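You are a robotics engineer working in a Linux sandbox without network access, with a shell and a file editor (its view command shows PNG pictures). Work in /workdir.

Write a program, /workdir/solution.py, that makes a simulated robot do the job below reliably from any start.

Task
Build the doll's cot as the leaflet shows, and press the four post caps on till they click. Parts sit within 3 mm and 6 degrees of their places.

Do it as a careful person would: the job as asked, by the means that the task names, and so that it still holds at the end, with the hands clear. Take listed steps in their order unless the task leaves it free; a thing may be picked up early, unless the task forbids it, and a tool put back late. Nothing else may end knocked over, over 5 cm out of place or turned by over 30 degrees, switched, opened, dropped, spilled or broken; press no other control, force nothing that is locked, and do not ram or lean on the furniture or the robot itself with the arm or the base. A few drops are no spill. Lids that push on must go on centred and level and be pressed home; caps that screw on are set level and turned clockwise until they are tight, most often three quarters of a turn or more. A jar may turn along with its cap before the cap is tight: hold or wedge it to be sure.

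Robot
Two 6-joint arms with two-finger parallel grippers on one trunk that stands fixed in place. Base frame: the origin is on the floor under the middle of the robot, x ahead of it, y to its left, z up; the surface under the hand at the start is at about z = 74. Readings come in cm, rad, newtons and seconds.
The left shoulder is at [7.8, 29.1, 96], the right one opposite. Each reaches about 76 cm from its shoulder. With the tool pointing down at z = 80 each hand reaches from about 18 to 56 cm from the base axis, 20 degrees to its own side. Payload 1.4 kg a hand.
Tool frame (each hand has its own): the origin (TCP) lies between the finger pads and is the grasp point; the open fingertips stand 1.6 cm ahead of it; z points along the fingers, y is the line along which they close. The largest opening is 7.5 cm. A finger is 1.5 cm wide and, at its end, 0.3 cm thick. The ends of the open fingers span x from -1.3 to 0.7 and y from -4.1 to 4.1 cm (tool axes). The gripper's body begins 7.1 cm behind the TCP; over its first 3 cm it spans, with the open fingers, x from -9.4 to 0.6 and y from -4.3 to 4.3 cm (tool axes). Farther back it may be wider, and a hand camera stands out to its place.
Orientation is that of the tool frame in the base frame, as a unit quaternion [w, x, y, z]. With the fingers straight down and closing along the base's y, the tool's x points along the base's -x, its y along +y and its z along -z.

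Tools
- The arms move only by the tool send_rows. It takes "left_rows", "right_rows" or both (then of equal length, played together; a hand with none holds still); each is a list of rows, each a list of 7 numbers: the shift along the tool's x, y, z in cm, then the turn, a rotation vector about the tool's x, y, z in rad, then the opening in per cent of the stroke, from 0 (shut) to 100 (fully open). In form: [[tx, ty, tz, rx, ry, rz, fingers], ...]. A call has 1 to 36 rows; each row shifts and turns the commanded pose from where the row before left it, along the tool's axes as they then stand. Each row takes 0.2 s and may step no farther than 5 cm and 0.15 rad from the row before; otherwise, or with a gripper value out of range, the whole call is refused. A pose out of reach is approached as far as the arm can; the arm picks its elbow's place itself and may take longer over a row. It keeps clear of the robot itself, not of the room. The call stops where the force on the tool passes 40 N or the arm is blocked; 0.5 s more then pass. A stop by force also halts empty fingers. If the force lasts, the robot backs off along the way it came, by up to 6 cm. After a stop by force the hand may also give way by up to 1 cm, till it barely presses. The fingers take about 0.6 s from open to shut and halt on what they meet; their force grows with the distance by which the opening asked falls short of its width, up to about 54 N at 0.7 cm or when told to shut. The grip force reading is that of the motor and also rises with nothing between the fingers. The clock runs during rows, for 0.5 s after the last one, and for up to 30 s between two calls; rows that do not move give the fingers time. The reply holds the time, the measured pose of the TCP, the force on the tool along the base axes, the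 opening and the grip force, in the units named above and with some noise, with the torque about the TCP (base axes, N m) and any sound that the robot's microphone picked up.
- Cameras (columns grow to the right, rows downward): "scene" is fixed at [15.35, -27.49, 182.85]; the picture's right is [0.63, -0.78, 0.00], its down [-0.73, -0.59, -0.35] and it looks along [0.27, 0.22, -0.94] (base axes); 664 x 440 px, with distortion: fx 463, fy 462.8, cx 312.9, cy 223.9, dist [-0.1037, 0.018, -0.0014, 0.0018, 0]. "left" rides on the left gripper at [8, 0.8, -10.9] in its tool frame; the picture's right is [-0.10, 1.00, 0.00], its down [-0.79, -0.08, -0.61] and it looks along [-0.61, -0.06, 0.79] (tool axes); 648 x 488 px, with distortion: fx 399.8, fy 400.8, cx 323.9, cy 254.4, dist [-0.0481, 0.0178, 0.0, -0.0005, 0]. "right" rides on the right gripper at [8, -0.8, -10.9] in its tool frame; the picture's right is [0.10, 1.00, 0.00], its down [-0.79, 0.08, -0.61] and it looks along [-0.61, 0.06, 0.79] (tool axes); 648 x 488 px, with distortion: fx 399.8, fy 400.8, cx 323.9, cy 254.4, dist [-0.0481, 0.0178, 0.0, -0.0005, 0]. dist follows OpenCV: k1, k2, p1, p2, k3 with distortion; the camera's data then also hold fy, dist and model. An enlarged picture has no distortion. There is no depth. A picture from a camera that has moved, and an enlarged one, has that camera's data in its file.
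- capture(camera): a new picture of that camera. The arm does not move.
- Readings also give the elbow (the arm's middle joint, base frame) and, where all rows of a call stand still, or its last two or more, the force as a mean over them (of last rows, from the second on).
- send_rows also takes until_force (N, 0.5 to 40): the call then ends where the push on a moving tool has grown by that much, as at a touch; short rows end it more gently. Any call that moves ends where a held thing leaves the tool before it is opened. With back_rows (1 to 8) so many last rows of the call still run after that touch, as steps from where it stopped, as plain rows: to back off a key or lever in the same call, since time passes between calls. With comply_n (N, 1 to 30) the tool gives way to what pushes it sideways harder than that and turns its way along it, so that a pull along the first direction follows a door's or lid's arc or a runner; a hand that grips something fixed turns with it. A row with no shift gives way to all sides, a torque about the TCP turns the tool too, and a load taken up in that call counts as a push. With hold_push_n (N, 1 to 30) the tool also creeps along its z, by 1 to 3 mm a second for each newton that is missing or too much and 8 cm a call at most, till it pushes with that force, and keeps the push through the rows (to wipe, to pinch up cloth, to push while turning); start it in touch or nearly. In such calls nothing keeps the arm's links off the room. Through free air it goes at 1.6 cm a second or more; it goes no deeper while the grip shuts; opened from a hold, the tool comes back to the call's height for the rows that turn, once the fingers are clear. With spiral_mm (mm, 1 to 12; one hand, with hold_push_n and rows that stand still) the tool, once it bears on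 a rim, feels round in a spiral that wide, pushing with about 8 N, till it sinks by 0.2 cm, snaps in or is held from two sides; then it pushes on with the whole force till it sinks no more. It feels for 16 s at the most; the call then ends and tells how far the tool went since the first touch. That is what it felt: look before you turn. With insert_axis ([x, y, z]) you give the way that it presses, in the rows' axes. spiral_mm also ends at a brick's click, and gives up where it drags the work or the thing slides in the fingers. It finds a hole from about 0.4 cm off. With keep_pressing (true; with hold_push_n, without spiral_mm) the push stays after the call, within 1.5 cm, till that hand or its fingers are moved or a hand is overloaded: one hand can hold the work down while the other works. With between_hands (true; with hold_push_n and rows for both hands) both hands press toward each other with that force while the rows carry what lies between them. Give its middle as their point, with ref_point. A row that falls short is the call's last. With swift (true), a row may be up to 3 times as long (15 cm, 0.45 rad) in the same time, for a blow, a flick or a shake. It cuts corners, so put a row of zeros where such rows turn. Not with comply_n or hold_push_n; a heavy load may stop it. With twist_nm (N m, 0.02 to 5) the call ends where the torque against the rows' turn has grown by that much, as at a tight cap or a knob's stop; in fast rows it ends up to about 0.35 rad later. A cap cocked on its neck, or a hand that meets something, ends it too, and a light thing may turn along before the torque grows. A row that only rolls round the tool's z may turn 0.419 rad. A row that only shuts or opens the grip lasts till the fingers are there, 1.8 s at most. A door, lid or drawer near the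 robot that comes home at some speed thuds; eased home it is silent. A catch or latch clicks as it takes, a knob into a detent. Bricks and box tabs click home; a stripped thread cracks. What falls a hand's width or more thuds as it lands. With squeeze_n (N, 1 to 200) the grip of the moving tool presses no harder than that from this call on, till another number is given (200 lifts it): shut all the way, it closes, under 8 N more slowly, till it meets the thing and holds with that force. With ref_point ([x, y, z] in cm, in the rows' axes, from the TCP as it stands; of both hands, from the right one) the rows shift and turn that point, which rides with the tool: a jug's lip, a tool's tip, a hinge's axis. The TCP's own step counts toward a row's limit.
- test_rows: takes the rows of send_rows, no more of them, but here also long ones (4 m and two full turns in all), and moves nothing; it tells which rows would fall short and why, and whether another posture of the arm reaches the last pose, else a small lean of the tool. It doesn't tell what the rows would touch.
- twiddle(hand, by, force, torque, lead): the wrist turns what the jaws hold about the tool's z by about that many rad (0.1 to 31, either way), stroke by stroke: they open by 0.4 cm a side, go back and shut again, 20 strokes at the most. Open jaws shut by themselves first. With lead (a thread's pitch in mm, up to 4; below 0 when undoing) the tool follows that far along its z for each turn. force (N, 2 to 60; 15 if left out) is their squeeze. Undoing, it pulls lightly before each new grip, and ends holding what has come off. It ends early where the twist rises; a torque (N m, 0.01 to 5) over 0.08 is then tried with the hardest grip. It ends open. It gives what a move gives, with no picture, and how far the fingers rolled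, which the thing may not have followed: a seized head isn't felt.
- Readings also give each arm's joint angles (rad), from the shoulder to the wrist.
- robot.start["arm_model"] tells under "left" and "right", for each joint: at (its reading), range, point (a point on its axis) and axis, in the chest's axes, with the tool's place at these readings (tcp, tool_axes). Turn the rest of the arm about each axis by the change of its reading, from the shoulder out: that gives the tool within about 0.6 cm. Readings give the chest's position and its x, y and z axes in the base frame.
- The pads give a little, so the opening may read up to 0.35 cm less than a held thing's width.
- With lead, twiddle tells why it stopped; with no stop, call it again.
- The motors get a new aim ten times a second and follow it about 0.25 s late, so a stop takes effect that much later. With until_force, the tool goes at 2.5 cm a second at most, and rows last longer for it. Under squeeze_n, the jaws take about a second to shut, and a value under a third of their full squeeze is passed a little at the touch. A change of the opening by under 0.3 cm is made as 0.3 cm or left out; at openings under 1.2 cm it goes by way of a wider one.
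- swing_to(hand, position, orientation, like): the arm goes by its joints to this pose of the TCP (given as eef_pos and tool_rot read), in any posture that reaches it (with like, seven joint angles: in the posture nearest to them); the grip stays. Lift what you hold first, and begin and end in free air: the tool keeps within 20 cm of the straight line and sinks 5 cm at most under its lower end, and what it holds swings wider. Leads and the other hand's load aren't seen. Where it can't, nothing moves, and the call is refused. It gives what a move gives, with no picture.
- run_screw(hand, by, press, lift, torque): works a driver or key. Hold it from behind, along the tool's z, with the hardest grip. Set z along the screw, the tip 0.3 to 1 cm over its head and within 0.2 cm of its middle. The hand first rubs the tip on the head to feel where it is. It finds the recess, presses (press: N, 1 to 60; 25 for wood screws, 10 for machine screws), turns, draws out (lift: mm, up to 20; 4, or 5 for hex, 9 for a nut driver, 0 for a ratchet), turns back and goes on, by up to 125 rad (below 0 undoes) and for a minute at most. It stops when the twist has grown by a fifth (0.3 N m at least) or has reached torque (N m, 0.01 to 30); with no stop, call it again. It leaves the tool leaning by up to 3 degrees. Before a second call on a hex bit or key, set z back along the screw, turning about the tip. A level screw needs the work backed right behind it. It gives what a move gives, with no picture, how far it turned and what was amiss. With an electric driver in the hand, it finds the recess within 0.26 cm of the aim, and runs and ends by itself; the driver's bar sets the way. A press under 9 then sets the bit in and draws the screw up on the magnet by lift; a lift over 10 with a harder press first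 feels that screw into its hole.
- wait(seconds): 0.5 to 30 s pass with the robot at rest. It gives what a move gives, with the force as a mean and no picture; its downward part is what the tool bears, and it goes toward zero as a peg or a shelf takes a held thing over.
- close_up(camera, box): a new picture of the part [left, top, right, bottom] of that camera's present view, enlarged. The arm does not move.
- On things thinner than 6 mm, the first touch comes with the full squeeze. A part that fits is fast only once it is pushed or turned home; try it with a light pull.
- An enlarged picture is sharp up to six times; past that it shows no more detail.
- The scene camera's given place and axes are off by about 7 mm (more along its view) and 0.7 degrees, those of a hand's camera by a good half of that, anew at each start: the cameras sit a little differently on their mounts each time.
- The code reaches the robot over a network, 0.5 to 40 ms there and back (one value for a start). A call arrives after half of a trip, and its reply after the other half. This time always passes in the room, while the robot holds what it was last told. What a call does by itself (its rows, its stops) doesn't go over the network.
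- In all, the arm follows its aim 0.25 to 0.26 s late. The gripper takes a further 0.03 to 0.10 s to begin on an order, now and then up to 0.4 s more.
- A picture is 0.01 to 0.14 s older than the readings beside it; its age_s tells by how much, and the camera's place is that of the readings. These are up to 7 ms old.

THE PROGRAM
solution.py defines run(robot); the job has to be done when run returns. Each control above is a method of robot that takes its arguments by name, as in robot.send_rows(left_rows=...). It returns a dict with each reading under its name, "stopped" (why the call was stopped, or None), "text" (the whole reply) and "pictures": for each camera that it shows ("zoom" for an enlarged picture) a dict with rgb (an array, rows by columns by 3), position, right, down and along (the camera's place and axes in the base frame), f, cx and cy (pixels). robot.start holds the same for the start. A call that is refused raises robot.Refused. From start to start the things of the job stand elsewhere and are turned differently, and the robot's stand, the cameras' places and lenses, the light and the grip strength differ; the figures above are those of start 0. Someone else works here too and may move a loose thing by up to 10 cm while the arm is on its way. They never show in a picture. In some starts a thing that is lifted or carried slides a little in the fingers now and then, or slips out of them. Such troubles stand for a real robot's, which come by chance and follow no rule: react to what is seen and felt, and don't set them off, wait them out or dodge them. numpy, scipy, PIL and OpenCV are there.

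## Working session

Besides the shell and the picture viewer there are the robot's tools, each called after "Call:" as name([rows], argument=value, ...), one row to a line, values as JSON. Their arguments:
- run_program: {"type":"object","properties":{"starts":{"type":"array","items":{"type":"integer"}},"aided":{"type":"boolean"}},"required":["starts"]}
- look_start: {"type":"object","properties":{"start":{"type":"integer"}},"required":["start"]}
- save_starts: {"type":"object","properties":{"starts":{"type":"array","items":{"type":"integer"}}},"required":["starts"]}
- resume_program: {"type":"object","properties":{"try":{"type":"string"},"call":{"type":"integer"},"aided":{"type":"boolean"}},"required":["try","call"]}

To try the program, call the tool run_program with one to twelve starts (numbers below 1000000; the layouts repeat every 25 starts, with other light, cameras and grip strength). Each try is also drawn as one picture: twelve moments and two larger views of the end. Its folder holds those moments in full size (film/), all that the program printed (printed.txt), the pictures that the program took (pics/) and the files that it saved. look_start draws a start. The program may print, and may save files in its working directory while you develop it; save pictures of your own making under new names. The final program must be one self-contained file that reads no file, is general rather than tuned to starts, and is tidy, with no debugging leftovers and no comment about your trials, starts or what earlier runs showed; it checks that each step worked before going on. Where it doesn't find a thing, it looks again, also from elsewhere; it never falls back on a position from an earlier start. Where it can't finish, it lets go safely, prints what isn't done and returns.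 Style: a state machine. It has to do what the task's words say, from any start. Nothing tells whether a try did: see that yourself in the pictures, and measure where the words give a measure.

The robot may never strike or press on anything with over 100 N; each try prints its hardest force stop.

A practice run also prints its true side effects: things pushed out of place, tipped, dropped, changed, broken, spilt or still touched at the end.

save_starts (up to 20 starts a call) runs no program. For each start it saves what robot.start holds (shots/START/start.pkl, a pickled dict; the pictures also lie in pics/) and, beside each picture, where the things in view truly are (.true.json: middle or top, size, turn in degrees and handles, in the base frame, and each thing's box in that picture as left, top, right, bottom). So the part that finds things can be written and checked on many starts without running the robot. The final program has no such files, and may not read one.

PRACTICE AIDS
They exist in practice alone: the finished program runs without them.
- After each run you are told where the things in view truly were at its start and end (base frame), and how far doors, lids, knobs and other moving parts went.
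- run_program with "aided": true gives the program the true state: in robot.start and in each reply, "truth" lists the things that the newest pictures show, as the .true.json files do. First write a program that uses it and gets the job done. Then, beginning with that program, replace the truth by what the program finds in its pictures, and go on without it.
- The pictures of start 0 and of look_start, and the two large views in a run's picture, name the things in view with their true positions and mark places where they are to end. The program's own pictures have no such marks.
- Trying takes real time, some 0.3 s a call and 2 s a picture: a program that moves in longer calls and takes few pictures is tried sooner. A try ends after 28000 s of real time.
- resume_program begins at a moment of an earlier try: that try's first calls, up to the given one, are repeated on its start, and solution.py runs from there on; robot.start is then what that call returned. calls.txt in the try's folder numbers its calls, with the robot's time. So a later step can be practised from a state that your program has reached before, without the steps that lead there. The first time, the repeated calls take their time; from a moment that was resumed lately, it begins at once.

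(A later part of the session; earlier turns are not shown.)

```bash
cd /workdir && cat src/a_geom.py src/b_solid.py src/c_parts.py
```

```text
import copy
import functools
import itertools
import math

import cv2
import numpy as np
from scipy import linalg, ndimage
from scipy.sparse import csgraph
from scipy.spatial import ConvexHull
from scipy.spatial.transform import Rotation

# ---------------------------------------------------------------- poses


def pose(rot=None, at=(0, 0, 0)):
    """A 4 x 4 pose from a rotation matrix and a place."""
    T = np.eye(4)
    if rot is not None:
        T[:3, :3] = rot
    T[:3, 3] = at
    return T


def shift(x=0.0, y=0.0, z=0.0):
    return pose(None, (x, y, z))


def turn(x=0.0, y=0.0, z=0.0):
    return pose(cv2.Rodrigues(np.array([x, y, z], float))[0])


def flat(x, y, z, yaw):
    """An upright pose."""
    return shift(x, y, z) @ turn(z=yaw)


def inv(T):
    return pose(T[:3, :3].T, -T[:3, :3].T @ T[:3, 3])


def apply(T, points):
    return np.asarray(points, float) @ T[:3, :3].T + T[:3, 3]


def rotvec(T):
    return Rotation.from_matrix(T[:3, :3]).as_rotvec()


def to_vec(T):
    return np.r_[T[:3, 3], rotvec(T)]


def from_vec(v):
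    return shift(*v[:3]) @ turn(*v[3:6])


def yaw_of(T):
    return math.atan2(T[1, 0], T[0, 0])


def wrap(angle, period=2 * math.pi):
    return (angle + period / 2) % period - period / 2


def unit(v):
    v = np.asarray(v, float)
    return v / np.maximum(np.linalg.norm(v, axis=-1, keepdims=True), 1e-12)


def norm(v):
    return float(np.linalg.norm(v))


def moved(poses, by):
    """A pose or a stack of poses, shifted along the room's axes."""
    poses = np.array(poses)
    poses[..., :3, 3] += by
    return poses


def raised(poses, height):
    return moved(poses, (0, 0, height))


def between(A, B, share):
    """The pose that lies a share of the way from A to B."""
    T = A @ turn(*(share * rotvec(inv(A) @ B)))
    T[:3, 3] = A[:3, 3] + share * (B[:3, 3] - A[:3, 3])
    return T


DOWN = pose(np.diag([-1.0, 1.0, -1.0]))


def tool_pose(at, heading, pitch=0.0):
    """The tool with level jaws: its camera faces the heading, its fingers lean that way by pitch."""
    return flat(*at, heading) @ turn(y=-pitch) @ DOWN


# ---------------------------------------------------------------- the arms' build

SIDE = {"left": -1.0, "right": 1.0}
UPPER_ARM, FOREARM, FOREARM_KINK = 26.4, math.hypot(24.5, 6.0), math.atan2(6.0, 24.5)
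WRIST_DROP = 7.4
WRIST_IN_TOOL = np.array([-4.4, 0.0, -16.63])
JOINT_LOW = np.array([-1.5, -1.2, 0.25, -1.53, 0.45, -2.05])
JOINT_HIGH = np.array([2.0, 2.05, 2.75, 1.53, 2.69, 2.05])


def shoulder(hand):
    return np.array([6.0, -30.0 * SIDE[hand], 96.0])


def hinge(axis, angle, at=(0, 0, 0)):
    """A step followed by a turn about one of the three axes, for one angle or a stack of them."""
    T = np.tile(shift(*at), (*np.shape(angle), 1, 1))
    i, j = (axis + 1) % 3, (axis + 2) % 3
    T[..., i, i] = T[..., j, j] = np.cos(angle)
    T[..., j, i], T[..., i, j] = np.sin(angle), -np.sin(angle)
    return T


def chain(hand, q):
    """The six joints' points and axes, and the tool's pose, for one posture or a stack of them."""
    s, q, right_angle = SIDE[hand], np.moveaxis(np.asarray(q, float), -1, 0), math.pi / 2
    T, points, axes = np.eye(4), [], []
    for axis, sign, angle, step in ((2, s, q[0], shoulder(hand)), (1, 1, q[1], (2, 0, 0)),
                                    (1, 1, q[2] - right_angle, (0, 0, UPPER_ARM)), (1, 1, q[3] - right_angle, (24.5, 0, 6)),
                                    (0, -s, q[4] - right_angle, (0, 0, -WRIST_DROP)), (2, -s, q[5], (0, 0, 0))):
        T = T @ hinge(axis, sign * angle, step)
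        points.append(T[..., :3, 3])
        axes.append(sign * T[..., :3, axis])
    return np.stack(points, -2), np.stack(axes, -2), T @ (DOWN @ shift(*-WRIST_IN_TOOL))


def forward(hand, q):
    return chain(hand, q)[2]


def jacobian(hand, q, point):
    """The shift of a point that rides with the tool, and the tool's turn, for each joint's turn."""
    points, axes, _ = chain(hand, q)
    return np.vstack([np.cross(axes, point - points).T, axes.T])


def inverse(hand, T):
    """Joint angles for a pose or a stack of poses; where it is out of reach, the arm is stretched."""
    s = SIDE[hand]
    R = T[..., :3, :3]
    w = T[..., :3, 3] + R @ WRIST_IN_TOOL - shoulder(hand)
    az = np.arctan2(w[..., 1], w[..., 0])
    c, n = np.cos(az)[..., None], np.sin(az)[..., None]
    M = R * [-1, 1, -1]
    m0, m1 = c * M[..., 0, :] + n * M[..., 1, :], c * M[..., 1, :] - n * M[..., 0, :]
    lean = np.arctan2(m0[..., 2], M[..., 2, 2])
    sway = -np.arcsin(np.clip(m1[..., 2], -1, 1))
    roll = np.arctan2(m1[..., 0], m1[..., 1])
    dx = np.hypot(w[..., 0], w[..., 1]) - 2 + WRIST_DROP * np.sin(lean)
    dz = w[..., 2] + WRIST_DROP * np.cos(lean)
    span = np.hypot(dx, dz)
    bend = np.arccos(np.clip((span ** 2 - UPPER_ARM ** 2 - FOREARM ** 2) / (2 * UPPER_ARM * FOREARM), -1, 1))
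    q1 = np.arctan2(dx, dz) - np.arctan2(FOREARM * np.sin(bend), UPPER_ARM + FOREARM * np.cos(bend))
    q2 = bend + FOREARM_KINK
    return np.stack([s * az, q1, q2, lean + math.pi - q1 - q2, math.pi / 2 - s * sway, -s * roll], -1)


def room(q):
    """How far a posture is from the arm's limits, in about cm."""
    span = np.sqrt(UPPER_ARM ** 2 + FOREARM ** 2 + 2 * UPPER_ARM * FOREARM * np.cos(q[..., 2] - FOREARM_KINK))
    return np.minimum(15 * np.minimum(q - JOINT_LOW, JOINT_HIGH - q).min(-1), UPPER_ARM + FOREARM - span)


# ---------------------------------------------------------------- solids

WOOD, HOLE, BLUE, YELLOW, PINK, GREEN, WHITE, BROWN, METAL = range(9)
NOTHING = -1


class Solid:
    """A convex piece of one material, with sample points along its edges."""

    def __init__(self, corners, material, drawn=True, pitch=0.3):
        corners = np.asarray(corners, float)
        hull = ConvexHull(corners)
        self.material, self.corners = material, corners[hull.vertices]
        self.planes = np.unique(np.round(hull.equations, 5) + 0.0, axis=0)
        self.middle = (corners.min(0) + corners.max(0)) / 2
        self.radius = np.linalg.norm(corners - self.middle, axis=1).max()
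        samples = []
        for face, (simplex, others) in enumerate(zip(hull.simplices, hull.neighbors)):
            for k, other in enumerate(others):
                n0, n1 = hull.equations[face, :3], hull.equations[other, :3]
                if drawn and other > face and n0 @ n1 < 0.99995:
                    a, b = corners[np.delete(simplex, k)]
                    count = max(1, round(norm(b - a) / pitch))
                    samples += [np.r_[a + (b - a) * (i + 0.5) / count, unit(b - a), n0, n1] for i in range(count)]
        self.samples = np.array(samples).reshape(-1, 12)

    def depth(self, origin, rays):
        """How far each unit ray runs before it meets the solid."""
        slope = rays @ self.planes[:, :3].T
        slope[np.abs(slope) < 1e-9] = 1e-9
        t = -(self.planes[:, :3] @ origin + self.planes[:, 3]) / slope
        enter, leave = np.where(slope < 0, t, 0).max(1), np.where(slope > 0, t, np.inf).min(1)
        return np.where(enter < leave, enter, np.inf)


class Body:
    """A rigid thing made of solids. Its square edges count as creases if it is one plain piece, holes aside."""

    def __init__(self, solids):
        self.solids = solids
        self.samples = np.vstack([s.samples for s in solids])
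        self.materials = np.concatenate([np.full(len(s.samples), s.material) for s in solids])
        plain = sum(s.material != HOLE for s in solids) == 1
        self.creases = plain & (self.materials != HOLE) & ((self.samples[:, 6:9] * self.samples[:, 9:]).sum(1) < 0.3)
        self.corners = np.vstack([s.corners for s in solids])
        self.middles, self.radii = np.array([s.middle for s in solids]), np.array([s.radius for s in solids])


def box(xs, ys, zs, material, **options):
    return Solid(list(itertools.product(xs, ys, zs)), material, **options)


def round_solid(x, y, profile, material, sides=20, **options):
    """An upright solid of revolution from (radius, height) pairs."""
    a = np.arange(sides) * 2 * math.pi / sides
    grow = 2 / (1 + math.cos(math.pi / sides))
    rings = [np.c_[x + r * grow * np.cos(a), y + r * grow * np.sin(a), np.full(sides, z)] for r, z in profile]
    return Solid(np.vstack(rings), material, **options)


def hole(x, y, z, radius):
    return round_solid(x, y, [(radius, z - 0.02), (radius, z + 0.004)], HOLE, sides=14)


def cast(scene, rays):
    """Depth and material of what each ray from the camera meets in a list of (body, pose in the camera)."""
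    depth, material = np.full(len(rays), np.inf), np.full(len(rays), NOTHING)
    for body, T in scene:
        origin, local = inv(T)[:3, 3], rays @ T[:3, :3]
        to_middles = body.middles - origin
        passing = (to_middles ** 2).sum(1)[:, None] - (to_middles @ local.T) ** 2 < body.radii[:, None] ** 2
        for k in np.flatnonzero(passing.any(1)):
            near = np.flatnonzero(passing[k])
            found = body.solids[k].depth(origin, local[near])
            nearer = found < depth[near]
            depth[near[nearer]], material[near[nearer]] = found[nearer], body.solids[k].material
    return depth, material


# ---------------------------------------------------------------- the kit

TABLE = 74.0
BOTH = (-1, 1)
POST_X, POST_Y, POST_TOP, PIN_TOP, RAIL_TOP = 11.9, 6.4, 13.5, 16.0, 5.0
HOLES_X = (-6.9, -2.3, 2.3, 6.9)
TENON = 1.2


def block(xs, ys, zs, rounding=0.0):
    """The room that a piece takes: its middle, its half sizes, and a radius round its upright edges."""
    spans = np.array([xs, ys, zs], float)
    return np.r_[spans.mean(1), abs(spans[:, 1] - spans[:, 0]) / 2, rounding]


def column(x, y, zs, radius):
    return block((x, x), (y, y), zs, radius)


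class Kind:
    """A sort of thing: how it looks and the room it takes. Its origin is under its middle."""

    def __init__(self, name, material, solids, blocks, symmetry=math.pi):
        self.name, self.material, self.body, self.symmetry = name, material, Body(solids), symmetry
        self.blocks = np.array(blocks)
        self.half = abs(self.body.corners).max(0)[:2]
        self.height = self.body.corners[:, 2].max()


def frame_kind():
    solids, blocks = [], []
    for s in BOTH:
        side, end = ((-10.9, 10.9), (s * 5.3, s * 7.5), (3, RAIL_TOP)), ((s * 10.8, s * 13), (-5.4, 5.4), (3, RAIL_TOP))
        solids += [box(*side, WOOD), box(*end, WOOD), box((-10.9, 10.9), (s * 4.3, s * 5.3), (3, 3.8), WOOD)]
        blocks += [block(*side), block(*end), block((-10.9, 10.9), (s * 4.3, s * 5.3), (3, 4.5))]
    for sx, sy in itertools.product(BOTH, BOTH):
        x, y, wide = sx * POST_X, sy * POST_Y, (sx * 10.8, sx * 13)
        solids += [box(wide, (sy * 5.3, sy * 7.5), (0, RAIL_TOP), WOOD),
                   box(wide, (sy * 5.83, sy * 7.5), (RAIL_TOP, POST_TOP), WOOD),
                   round_solid(x, y, [(0.4, POST_TOP), (0.4, PIN_TOP - 0.15), (0.25, PIN_TOP)], WOOD)]
        solids += [box((x + k * 0.37, x + k * 1.1), (sy * 5.3, sy * 5.83), (RAIL_TOP, POST_TOP), WOOD) for k in BOTH]
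        solids += [box((sx * a, sx * b), (sy * 4.3, sy * 5.3), (3.8, 4.5), WOOD) for a, b in ((1.87, 4.93), (8.67, 10.8))]
        solids += [hole(sx * h, y, RAIL_TOP, 0.4) for h in HOLES_X[2:]]
        blocks += [block(wide, (sy * 5.3, sy * 7.5), (0, POST_TOP)), column(x, y, (POST_TOP, PIN_TOP), 0.4)]
    return Kind("frame", WOOD, solids, blocks)


def board_kind(name, material, side, top):
    def height(y):
        return top - (top - side) * (y / 5.75) ** 2

    outline = [(-5.75, 0), (5.75, 0)] + [(y, height(y)) for y in np.linspace(-5.75, 5.75, 13)]
    blocks = [block((-0.3, 0.3), (-y, y), (0, height(y - 1.0))) for y in (5.75, 4.4, 2.6)]
    return Kind(name, material, [Solid([(0.3 * s, y, z) for s in BOTH for y, z in outline], material)], blocks)


def plain_kind(name, material, x, y, height, extra=()):
    spans = (-x, x), (-y, y), (0, height)
    return Kind(name, material, [box(*spans, material), *extra], [block(*spans)])


FRAME = frame_kind()
SLAT = plain_kind("slat", BLUE, 1.8, 5.2, 1.0)
RAIL = plain_kind("top rail", WOOD, 13.0, 1.1, 1.4, [hole(x, 0, 1.4, 0.42) for x in (-POST_X, *HOLES_X, POST_X)])
HEADBOARD = board_kind("headboard", PINK, 7.85, 10.8)
FOOTBOARD = board_kind("footboard", GREEN, 6.05, 7.85)
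SPINDLE = Kind("spindle", WHITE,
               [round_solid(0, 0, profile, WHITE, pitch=0.2) for profile in
                ([(0.25, 0), (0.4, 0.15), (0.4, TENON)], [(0.62, TENON), (0.62, 9.65)], [(0.4, 9.65), (0.4, 10.55), (0.25, 10.7)])],
               [column(0, 0, (0, 10.7), 0.62)], symmetry=0.0)
CAP = Kind("post cap", YELLOW, [round_solid(0, 0, [(1.15, 0), (1.15, 1.52), (0.93, 2.09), (0.41, 2.4)], YELLOW, pitch=0.15)],
           [column(0, 0, (0, 2.4), 1.15)], symmetry=0.0)
STAND = plain_kind("spindle stand", BROWN, 4.69, 8.91, 2.5)
RACK = plain_kind("board rack", BROWN, 6.0, 4.0, 2.6)
SHEET = [apply(turn(y=0.53), (x, y, z)) for x in (0, 0.3) for y in (-21, 21) for z in (0.2, 30)]
LEAFLET = Kind("leaflet", WHITE, [Solid(SHEET, WHITE)],
               [block((0.586 * z - 0.3, 16), (-21, 21), (z, z + 2)) for z in range(0, 26, 2)], symmetry=2 * math.pi)
STAND_PLACES = [shift(x, y, 1.3) for x in (-2.5, 2.5) for y in (-6.75, -2.25, 2.25, 6.75)]
RACK_PLACES = {HEADBOARD: shift(-3.8, 0, 0.8), FOOTBOARD: shift(3.8, 0, 0.8)}

# ---------------------------------------------------------------- the hand

FULL_OPENING = 7.5
MOUNT = {"left": from_vec([8.0, 0.8, -10.9, -0.498, -0.548, 1.604]),
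         "right": from_vec([8.0, -0.8, -10.9, -0.532, -0.484, 1.415])}
# Sections of a finger: z, front x, back x, and outer and inner y from the pad's face.
FINGER_SECTIONS = np.array([(1.6, 0.45, -0.34, 0.22, 0.0), (1.5, 0.62, -0.75, 0.265, 0.0), (-1.04, 0.55, -2.82, 0.766, 0.056),
                            (-4.2, 0.62, -5.86, 2.01, 0.31), (-7.1, 0.62, -9.4, 2.4, 0.45)])


def finger_body(side):
    rings = [[(x, side * y, z) for x in (front, back) for y in (outer, inner)] for z, front, back, outer, inner in FINGER_SECTIONS]
    return [Solid(rings[i] + rings[i + 1], METAL, drawn=i < 3, pitch=0.12) for i in range(4)]


FINGERS = {side: Body(finger_body(side)) for side in BOTH}
PALM = Body([box((-9.4, 0.6), (-4.3, 4.3), (-10, -6.4), METAL, drawn=False)])


def hand_scene(mount, opening):
    """The fingers and the palm as their own camera sees them."""
    tool = inv(mount)
    return [(FINGERS[side], tool @ shift(y=side * opening / 2)) for side in BOTH] + [(PALM, tool)]


def finger_balls():
    """Balls (x, y, z, radius) that fill the finger on the +y side of a shut hand."""
    balls, z = [], 1.48
    while z > -7:
        front, back, outer, inner = (np.interp(-z, -FINGER_SECTIONS[:, 0], FINGER_SECTIONS[:, k]) for k in range(1, 5))
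        radius = (outer - inner) / 2
        pitch = max(0.5, 1.3 * radius)
        balls += [(x, inner + radius, z, radius) for x in np.linspace(front - radius, back + radius, 1 + int((front - back) / pitch))]
        z -= pitch
    return np.array(balls)


FINGER_BALLS = finger_balls()
PALM_BALLS = np.array([(x, y, -7.8, 1.2) for x in np.linspace(-8.3, -0.5, 5) for y in np.linspace(-3.4, 3.4, 5)]
                      + [(x, y, -10, 2.1) for x in (-7.3, -4.4, -1.5) for y in (-2.6, 0, 2.6)]
                      + [(-4.4, 0, z, r) for z, r in ((-12, 3.4), (-15, 3.6), (-18, 4.5), (-23, 4.5))]
                      + [(x, 0, -12, 1.3) for x in (0.5, 2.5, 4.5, 6.5)])


def hand_balls(hand, opening):
    finger = FINGER_BALLS + [0, opening / 2, 0, 0]
    return np.vstack([finger, finger * [1, -1, 1, 1], PALM_BALLS, np.r_[apply(MOUNT[hand], (0, 0, -1.2)), 2.1]])


def skin_balls(kind, place):
    """Points about 1.2 cm apart on the faces of a kind's blocks, as balls."""
    balls = []
    for x, y, z, *half, rounding in kind.blocks:
        half[2] = max(half[2] - rounding, 0.0)
        grid = np.array(list(itertools.product(*(np.linspace(-h, h, 1 + math.ceil(2 * h / 1.2)) for h in half))))
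        skin = grid[(abs(grid) > np.array(half) - 1e-6).any(1)]
        balls.append(np.c_[apply(place, skin + [x, y, z]), np.full(len(skin), rounding)])
    return np.vstack(balls)


# ---------------------------------------------------------------- things and the room between them

TRUNK = plain_kind("trunk", METAL, 8.0, 38.0, 27.0)
HAND = Kind("hand", METAL, PALM.solids,
            [block((-0.9 * (2.2 - z), 0.7), (-5, 5), (z, z + 1)) for z in np.arange(-7.4, 1)]
            + [block((-9.5, 0.7), (-6, 6), (-12, -6.6)), column(-4.4, 0, (-28, -12), 4.5), block((0, 10.5), (-2.8, 2.8), (-14, -9.5))])
FOREARM_TUBE = Kind("forearm", METAL, PALM.solids, [column(0, 0, (-4, FOREARM + 4), 5.5)])


class Thing:
    """Something of a kind, placed in the room or on a parent: another thing or a hand."""

    def __init__(self, kind, place=None, parent=None):
        self.kind, self.place, self.parent = kind, place, parent

    @property
    def pose(self):
        return self.place if self.parent is None else self.parent.pose @ self.place

    @property
    def root(self):
        """The thing that it stands on or in, else itself."""
        return self.parent if isinstance(self.parent, Thing) else self

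    def hand_to(self, parent):
        """Changes the parent and stays where it is."""
        self.place, self.parent = self.pose if parent is None else inv(parent.pose) @ self.pose, parent


def clearance(poses, balls, things, enough=4.0):
    """For each of a stack of poses, the least gap between the balls that ride with it and the things, up to `enough`."""
    poses = np.reshape(poses, (-1, 4, 4))
    points = (balls[:, :3] @ poses[:, :3, :3].transpose(0, 2, 1) + poses[:, None, :3, 3]).reshape(-1, 3)
    radii, gaps = np.tile(balls[:, 3], len(poses)), np.full(len(points), float(enough))
    for thing in things:
        T, blocks = thing.pose, thing.kind.blocks
        outer = blocks[:, 3:6] + blocks[:, 6:] * [1, 1, 0]
        low, high = (blocks[:, :3] - outer).min(0), (blocks[:, :3] + outer).max(0)
        middle, half = apply(T, (low + high) / 2), abs(T[:3, :3]) @ (high - low) / 2
        near = np.flatnonzero(abs(points[:, 0] - middle[0]) - radii < half[0] + enough)
        for axis in (1, 2):
            near = near[abs(points[near, axis] - middle[axis]) - radii[near] < half[axis] + enough]
        if len(near):
            local = (points[near] - T[:3, 3]) @ T[:3, :3]
            for piece in blocks:
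                x, y, z = (abs(local - piece[:3]) - piece[3:6]).T
                side = np.hypot(np.maximum(x, 0), np.maximum(y, 0)) + np.minimum(np.maximum(x, y), 0) - piece[6]
                gap = np.hypot(np.maximum(side, 0), np.maximum(z, 0)) + np.minimum(np.maximum(side, z), 0)
                gaps[near] = np.minimum(gaps[near], gap - radii[near])
    return gaps.reshape(len(poses), -1).min(1, initial=enough)


def height_over_table(poses, balls):
    poses = np.reshape(poses, (-1, 4, 4))
    return (poses[:, 2, :3] @ balls[:, :3].T + poses[:, 2, 3:] - balls[:, 3]).min(1) - TABLE
```

```bash
cd /workdir && cat src/d_pic.py src/e_calib.py
```

```text
# ---------------------------------------------------------------- pictures


def ramp(value, zero, one):
    return np.clip((value - zero) / (one - zero), 0, 1)


def chroma(rgb):
    """Warmth (red over blue), greenness and brightness, all logarithmic."""
    r, g, b = np.moveaxis(np.log(np.maximum(rgb, 0) + 6), -1, 0)
    return r - b, g - (r + b) / 2, (r + g + b) / 3


class Picture:
    """A picture with its lens."""

    def __init__(self, data, grey=None):
        self.rgb = np.asarray(data["rgb"], np.float32)
        self.height, self.width = self.rgb.shape[:2]
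        self.f = np.array([data["f"], data.get("fy", data["f"])], float)
        self.centre = np.array([data["cx"], data["cy"]], float)
        self.dist = np.asarray(data.get("dist", np.zeros(5)), float)
        self.grey = self.find_grey() if grey is None else grey
        self.masks = {}

    def find_grey(self):
        """The colour cast, taken from the many grey things in view."""
        warm, green, bright = chroma(cv2.resize(self.rgb, None, fx=0.2, fy=0.2, interpolation=cv2.INTER_AREA))
        grey = np.array([-0.08, 0.02])
        for width in (0.3, 0.15, 0.12):
            near = (abs(warm - grey[0]) < width) & (abs(green - grey[1]) < 0.08) & (bright < 5.4)
            if near.any():
                grey = np.array([np.median(warm[near]), np.median(green[near])])
        return grey

    def bend(self, xy):
        k1, k2, p1, p2, k3 = self.dist
        x, y = xy[..., 0], xy[..., 1]
        r2 = np.minimum(x * x + y * y, 2.0)
        k = 1 + r2 * (k1 + r2 * (k2 + r2 * k3))
        return np.stack([x * k + 2 * p1 * x * y + p2 * (r2 + 2 * x * x),
                         y * k + 2 * p2 * x * y + p1 * (r2 + 2 * y * y)], -1)

    def project(self, points):
        return self.bend(points[..., :2] / np.maximum(points[..., 2:], 0.5)) * self.f + self.centre

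    def rays(self, pixels):
        bent = (np.asarray(pixels, float) - self.centre) / self.f
        xy = bent.copy()
        for _ in range(6):
            xy += bent - self.bend(xy)
        return unit(np.concatenate([xy, np.ones_like(xy[..., :1])], -1))

    def inside(self, pixels, margin=0.0):
        return ((pixels >= margin) & (pixels <= [self.width - 1 - margin, self.height - 1 - margin])).all(-1)

    def sample(self, pixels):
        at = np.asarray(pixels, np.float32)
        return cv2.remap(self.rgb, at[..., 0], at[..., 1], cv2.INTER_CUBIC, borderMode=cv2.BORDER_REPLICATE)

    def likeness(self, material, rgb):
        """Grows by about one from the surroundings to the material."""
        warm, green, bright = chroma(rgb)
        warm, green = warm - self.grey[0], green - self.grey[1]
        if material == WOOD:
            return ramp(warm, 0.12, 0.45) * ramp(green, -0.1, -0.02)
        if material == BROWN:
            return ramp(warm, 0.1, 0.35) * ramp(green, -0.2, -0.12)
        if material == BLUE:
            return ramp(warm, -0.1, -0.27)
        if material == YELLOW:
            return ramp(warm, 0.2, 0.5) * ramp(green - 0.15 * warm, 0.03, 0.09)
        if material == PINK:
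            return ramp(green, -0.06, -0.16)
        if material == GREEN:
            return ramp(green - 0.3 * np.maximum(warm, 0), 0.05, 0.14)
        tint = np.minimum(np.hypot(np.maximum(abs(warm) - 0.1, 0), 2 * np.maximum(abs(green) - 0.03, 0)), 0.5)
        if material == WHITE:
            return 1.6 * bright - 2.5 * tint
        if material == METAL:
            return -1.6 * bright - 2.0 * tint
        return -1.2 * bright

    def mask(self, material, shrink):
        """The likeness of each pixel of a picture that is so many times smaller."""
        if (material, shrink) not in self.masks:
            small = cv2.resize(self.rgb, None, fx=1 / shrink, fy=1 / shrink, interpolation=cv2.INTER_AREA)
            self.masks[material, shrink] = cv2.GaussianBlur(self.likeness(material, small).astype(np.float32), (0, 0), 0.8)
        return self.masks[material, shrink]

    def cover(self, scene, shrink):
        """Which pixels of a picture that is so many times smaller the scene's bodies cover."""
        covered = np.zeros((self.height // shrink, self.width // shrink), np.uint8)
        for body, T in scene:
            for solid in body.solids:
                corners = apply(T, solid.corners)
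                if (corners[:, 2] > 1).sum() > 2:
                    pixels = np.clip(self.project(corners[corners[:, 2] > 1]), -3000, 3000) / shrink
                    cv2.fillConvexPoly(covered, cv2.convexHull(pixels.astype(np.int32)), 1)
        return cv2.dilate(covered, np.ones((3, 3), np.uint8)) > 0


class Outline:
    """Points on the visible edges of one body of a scene, and where the picture shows them.

    They lie on its silhouette and its creases. The `faint` ones have the same material on both sides.
    """

    def __init__(self, picture, scene, index, most=700):
        body, T = scene[index]
        self.picture, self.index = picture, index
        points, normals = apply(T, body.samples[:, :3]), body.samples[:, 6:].reshape(-1, 2, 3) @ T[:3, :3].T
        facing = (np.einsum("nij,nj->ni", normals, points) < 0).sum(1)
        creases = body.creases & (facing == 2)
        pixels = picture.project(points)
        keep = np.flatnonzero(((facing == 1) | creases) & (points[:, 2] > 2) & picture.inside(pixels, 4))
        if len(keep) > 3 * most:
            keep = keep[np.linspace(0, len(keep) - 1, 3 * most).astype(int)]
        points, pixels, creases = points[keep], pixels[keep], creases[keep]
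        along = unit(picture.project(points + 0.02 * body.samples[keep, 3:6] @ T[:3, :3].T) - pixels)
        across = along[:, ::-1] * [1, -1]
        across *= np.where(((picture.project(points + 0.02 * normals[keep].sum(1)) - pixels) * across).sum(1) < 0, -1, 1)[:, None]
        probes = np.vstack([pixels + d * across for d in (-0.3, -2.0 - 2.0 * creases[:, None], 1.0, 3.0 + creases[:, None])])
        depth, material = (v.reshape(4, -1) for v in cast(scene, picture.rays(probes)))
        own = body.materials[keep]
        seen = (depth[0] > np.linalg.norm(points, axis=1) - 0.9) & (material[:2] == own).all(0)
        alike, behind = material[2:] == own, depth[2:].min(0) - np.minimum(depth[0], 1e3)
        seen &= (behind > -0.9) & np.where(creases, alike.all(0), ~alike.any(0) | (behind > 1.5))
        self.points, self.materials, self.faint = body.samples[keep[seen], :3], own[seen], alike.any(0)[seen]
        self.blur = np.hypot(0.9, 0.025 * picture.f[0] / points[seen, 2])
        self.pixels, self.across = pixels[seen], across[seen]
        self.found, self.coloured, self.targets = np.zeros(seen.sum(), bool), np.zeros(seen.sum(), bool), self.pixels

    def search(self, reach):
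        """Looks across each point, up to reach pixels, for where its material ends, else for any sharp edge."""
        if not len(self.points):
            return self
        step, half = 0.5, int(2 * reach) + 9
        offsets = np.arange(-half, half + 1) * step
        at = self.pixels[:, None] + offsets[:, None] * self.across[:, None]
        aside = self.across[:, None, ::-1] * [1, -1]
        rgb = sum(self.picture.sample(at + k * aside) for k in (-1, 0, 1)) / 3
        like = np.zeros(rgb.shape[:2])
        for material in np.unique(self.materials):
            like[self.materials == material] = self.picture.likeness(material, rgb[self.materials == material])
        like, logs = (ndimage.gaussian_filter1d(v, 1.0, axis=1) for v in (like, np.log(np.maximum(rgb, 0) + 20)))
        drop = (like[:, 6:-12] - like[:, 12:-6]) * ~self.faint[:, None]
        sharp = np.linalg.norm(1.5 * (logs[:, 6:-12] - logs[:, 12:-6]) - 0.5 * (logs[:, :-18] - logs[:, 18:]), axis=2)
        usable = self.picture.inside(at[:, 9:-9], 2)
        strength = (np.tanh(drop) + 0.4 * np.tanh(sharp / 0.2)) * usable * np.exp(-0.5 * (offsets[9:-9] / (reach + 1)) ** 2)
        rows, best = np.arange(len(at)), strength.argmax(1)
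        self.coloured = (usable & (drop > 0.3))[rows, best]
        self.found = self.coloured | (usable & (sharp > 0.09) & (drop > -0.3))[rows, best]
        window = rgb[rows[:, None], best[:, None] + np.arange(2, 17)]
        contrast = unit(window[:, 1:4].mean(1) - window[:, -4:-1].mean(1))
        slope = np.maximum(-np.diff(np.einsum("nkc,nc->nk", window, contrast), axis=1), 0)
        places, middle = np.arange(-6.5, 7) * step, np.zeros(len(best))
        for _ in range(3):
            weight = slope ** 2 * np.exp(-0.5 * ((places - middle[:, None]) / 1.3) ** 2) + 1e-9
            middle = weight @ places / weight.sum(1)
        self.targets = self.pixels + (offsets[best + 9] + middle)[:, None] * self.across
        return self

    def misses(self, T):
        """How far the found edges lie from the body's outline at this pose; one is what blur and rounded edges explain."""
        return ((self.picture.project(apply(T, self.points)) - self.targets) * self.across).sum(1) / self.blur


def joined(outlines, name):
    return np.concatenate([getattr(outline, name) for outline in outlines])


class Fit:
    """Moves the first bodies of `scene_of(x)` till their outlines lie on the picture's edges.

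    x is drawn to zero with the spreads `sigma`; `reaches` are the search widths in turn. `share` is the part of
    the outlines that the picture confirms, `colour` the part that has the right colour too, and `support` the
    share for the way of moving that is confirmed least.
    """

    def __init__(self, picture, scene_of, sigma, reaches=(12, 6, 3, 2), tracked=1, start=None):
        sigma = np.asarray(sigma, float)
        self.x = np.zeros(len(sigma)) if start is None else start
        held = np.diag(sigma ** -2.0)
        for reach in reaches:
            scene = scene_of(self.x)
            self.outlines = [Outline(picture, scene, i).search(reach) for i in range(tracked)]
            found, coloured, faint = (joined(self.outlines, name) for name in ("found", "coloured", "faint"))
            trust, miss = np.where(coloured, 0.25, 0.1 * found), self.misses(scene)
            slope = np.array([self.misses(scene_of(self.x + 1e-4 * e)) - miss for e in np.diag(sigma)]).T / (1e-4 * sigma)
            for scale in (reach / 2, reach / 4, max(reach / 6, 0.5)):
                weight = trust / (1 + (miss / scale) ** 2) ** 2 / max(scale, 1.0) ** 2
                self.info = slope.T @ (slope * weight[:, None]) + held
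                self.x = self.x - np.linalg.solve(self.info, slope.T @ (weight * miss) + held @ self.x)
                miss = self.misses(scene_of(self.x))
        self.scene = scene_of(self.x)
        hit = found & (abs(miss) < 1.2)
        due = hit | ~faint
        self.count, self.hits, self.share = due.sum(), hit.sum(), hit.sum() / max(due.sum(), 1)
        self.colour = (hit & coloured).sum() / max((~faint).sum(), 1)
        self.support = linalg.eigh(slope[hit].T @ slope[hit] + held, slope[due].T @ slope[due] + held, eigvals_only=True)[0]

    def misses(self, scene):
        return np.concatenate([o.misses(scene[o.index][1]) for o in self.outlines])

    def good(self, count, share=0.5, support=0.2):
        return self.count >= count and self.share >= share and self.colour >= 0.75 * share and self.support >= support


def slide(picture, scene, reach=60, rolls=(0.0,), shrink=2, tracked=1):
    """The turn before the camera that best lays the first bodies' outlines on their colours, and its score."""
    outlines = [Outline(picture, scene, i, most=200) for i in range(tracked)]
    pixels, across, materials, faint = (joined(outlines, name) for name in ("pixels", "across", "materials", "faint"))
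    used = np.flatnonzero((materials != HOLE) & ~faint)
    if len(used) < 10:
        return np.eye(4), 0.0
    used = used[np.linspace(0, len(used) - 1, min(len(used), 500 // shrink)).astype(int)]
    pixels, across, materials = pixels[used], across[used], materials[used]
    r = max(int(reach / shrink), 1)
    pad = r + 80 // shrink
    masks = {material: np.pad(picture.mask(material, shrink), pad, mode="edge") for material in set(materials)}
    middle, best = pixels.mean(0), (-np.inf,)

    def patch(material, at):
        return masks[material][at[1] - r:at[1] + r + 1, at[0] - r:at[0] + r + 1]

    for roll in rolls:
        R = turn(z=roll)[:2, :2]
        turned = middle + (pixels - middle) @ R.T
        inner, outer = (((turned + 0.5 + d * shrink * across @ R.T) // shrink).astype(int) + pad for d in (-1.4, 1.4))
        score = sum(np.minimum(patch(m, i) - patch(m, o), 1) for m, i, o in zip(materials, inner, outer)) / len(used)
        v, u = np.unravel_index(score.argmax(), score.shape)
        if score[v, u] > best[0]:
            best = (float(score[v, u]), roll, middle + shrink * np.array([u - r, v - r]))
    score, roll, reached = best
    was, now = picture.rays(middle), picture.rays(reached)
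    return turn(*(now * roll)) @ turn(*np.cross(was, now)), score


# ---------------------------------------------------------------- calibration

OFFSETS, SAGS, PLAYS, MOUNTING = slice(0, 6), slice(6, 9), slice(9, 15), slice(15, 21)
BASE, SKEW, STRETCH = slice(21, 24), slice(24, 27), 27
PLAY_SPREAD = np.array([0.0025, 0.0013, 0.0013, 0.0015, 0.0015, 0.0015])
ARM_SPREAD = np.r_[0.012, 0.01, 0.012, 0.06, 0.04, 0.05, [0.005] * 3, PLAY_SPREAD, 0.25, 0.25, 0.45, [0.005] * 3,
                   1.3, 0.5, 0.4, [0.25] * 3, 0.2]


class Calibration:
    """A Kalman filter for how the hands and their cameras truly lie, where the frame stands and how a part is held.

    Each arm has joint offsets, sag under its weight, play that lasts till a joint moves, its camera's seat,
    a shift of its base, a shift that turns with the shoulder, and a change of the tool's length.
    """

    ARMS, FRAME, HELD = {"left": slice(0, 28), "right": slice(28, 56)}, slice(56, 59), slice(59, 65)

    def __init__(self):
        self.x, self.P = np.zeros(65), np.diag(np.r_[ARM_SPREAD, ARM_SPREAD, np.ones(9)] ** 2)
        self.posture, self.gripped = {hand: np.zeros(6) for hand in SIDE}, np.eye(4)
        for hand in SIDE:
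            own = self.x[self.ARMS[hand]]
            own[SAGS], own[SKEW], own[STRETCH] = 0.007, (-0.35, 0.2 * SIDE[hand], 0), -0.25

    @staticmethod
    def joint_errors(own, q):
        slopes = np.cumsum(q[..., 1:4], -1) - [0, FOREARM_KINK, 0]
        levers = np.cumsum((np.sin(slopes) * [UPPER_ARM, FOREARM, 15.0])[..., ::-1], -1)[..., ::-1] / 30
        errors = np.zeros_like(q) + own[OFFSETS] + own[PLAYS]
        errors[..., 1:4] += own[SAGS] * levers
        return errors

    @staticmethod
    def shifts(own, hand, q, T):
        return own[BASE] + hinge(2, SIDE[hand] * q[..., 0])[..., :3, :3] @ own[SKEW] + own[STRETCH] * T[..., :3, 2]

    def tool(self, hand, q, x=None):
        """The tool's true pose for readings, or for a stack of them."""
        own = (self.x if x is None else x)[self.ARMS[hand]]
        T = forward(hand, q + self.joint_errors(own, q))
        return moved(T, self.shifts(own, hand, q, T))

    def solve(self, hand, T):
        """The readings at which the tool truly has a pose, or each of a stack of poses."""
        own = self.x[self.ARMS[hand]]
        q = inverse(hand, moved(T, -self.shifts(own, hand, inverse(hand, T), T)))
        return q - self.joint_errors(own, q - own[OFFSETS])

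    def mount(self, hand, x=None):
        return MOUNT[hand] @ from_vec((self.x if x is None else x)[self.ARMS[hand]][MOUNTING])

    def camera(self, hand, q, x=None):
        return self.tool(hand, q, x) @ self.mount(hand, x)

    def frame(self, x=None):
        at_x, at_y, yaw = (self.x if x is None else x)[self.FRAME]
        return flat(at_x, at_y, TABLE, yaw)

    def held(self, x=None):
        """The held part's pose in its tool's axes."""
        return from_vec((self.x if x is None else x)[self.HELD]) @ self.gripped

    def doubt(self, states, spread):
        self.P[states, states] += np.diag(spread) ** 2

    def restart(self, states, values, spread):
        """Forgets what was known about some states."""
        self.x[states] = values
        self.P[states, :] = self.P[:, states] = 0
        self.doubt(states, spread)

    def put_frame(self, T, spread):
        self.restart(self.FRAME, (T[0, 3], T[1, 3], yaw_of(T)), spread)

    def put_held(self, place, spread):
        self.gripped = place
        self.restart(self.HELD, 0, spread)

    def renew_play(self, hand, q):
        kept = np.ones(len(self.x))
        plays = np.arange(len(self.x))[self.ARMS[hand]][PLAYS]
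        kept[plays] = np.exp(-abs(q - self.posture[hand]) / 0.006)
        self.x, self.P = self.x * kept, self.P * np.outer(kept, kept)
        self.P[plays, plays] += (1 - kept[plays] ** 2) * PLAY_SPREAD ** 2
        self.posture[hand] = q

    def slope(self, seen_at, x):
        """How the pose `seen_at(x)` changes with the state, in its own axes."""
        back = inv(seen_at(x))
        changes = [back @ seen_at(x + 1e-5 * e) for e in np.eye(len(x))]
        return np.array([(*D[:3, 3], D[2, 1], D[0, 2], D[1, 0]) for D in changes]).T / 1e-5

    def fit(self, picture, seen_at, scene_at, floor, reaches, first=None, tracked=1):
        """Fits a pose before the camera that the state predicts, as freely as the state's doubt allows."""
        expected, H = seen_at(self.x), self.slope(seen_at, self.x)
        root = np.linalg.cholesky(H @ self.P @ H.T + np.diag(np.square(floor)))
        start = None if first is None else np.linalg.solve(root, to_vec(inv(expected) @ first))
        fit = Fit(picture, lambda u: scene_at(expected @ from_vec(root @ u)), np.ones(6), reaches, tracked, start)
        fit.pose, fit.seen_at, fit.floor = expected @ from_vec(root @ fit.x), seen_at, floor
        fit.doubt = root @ np.linalg.inv(fit.info) @ root.T
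        return fit

    def learn(self, fit):
        x = self.x
        for _ in range(2):
            H = self.slope(fit.seen_at, x)
            S = H @ self.P @ H.T + np.diag(np.square(fit.floor))
            gain = self.P @ H.T @ np.linalg.inv(S)
            x = self.x + gain @ (to_vec(inv(fit.seen_at(x)) @ fit.pose) + H @ (x - self.x))
        self.x, self.P = x, self.P - gain @ (S - fit.doubt) @ gain.T
        self.P = (self.P + self.P.T) / 2
```

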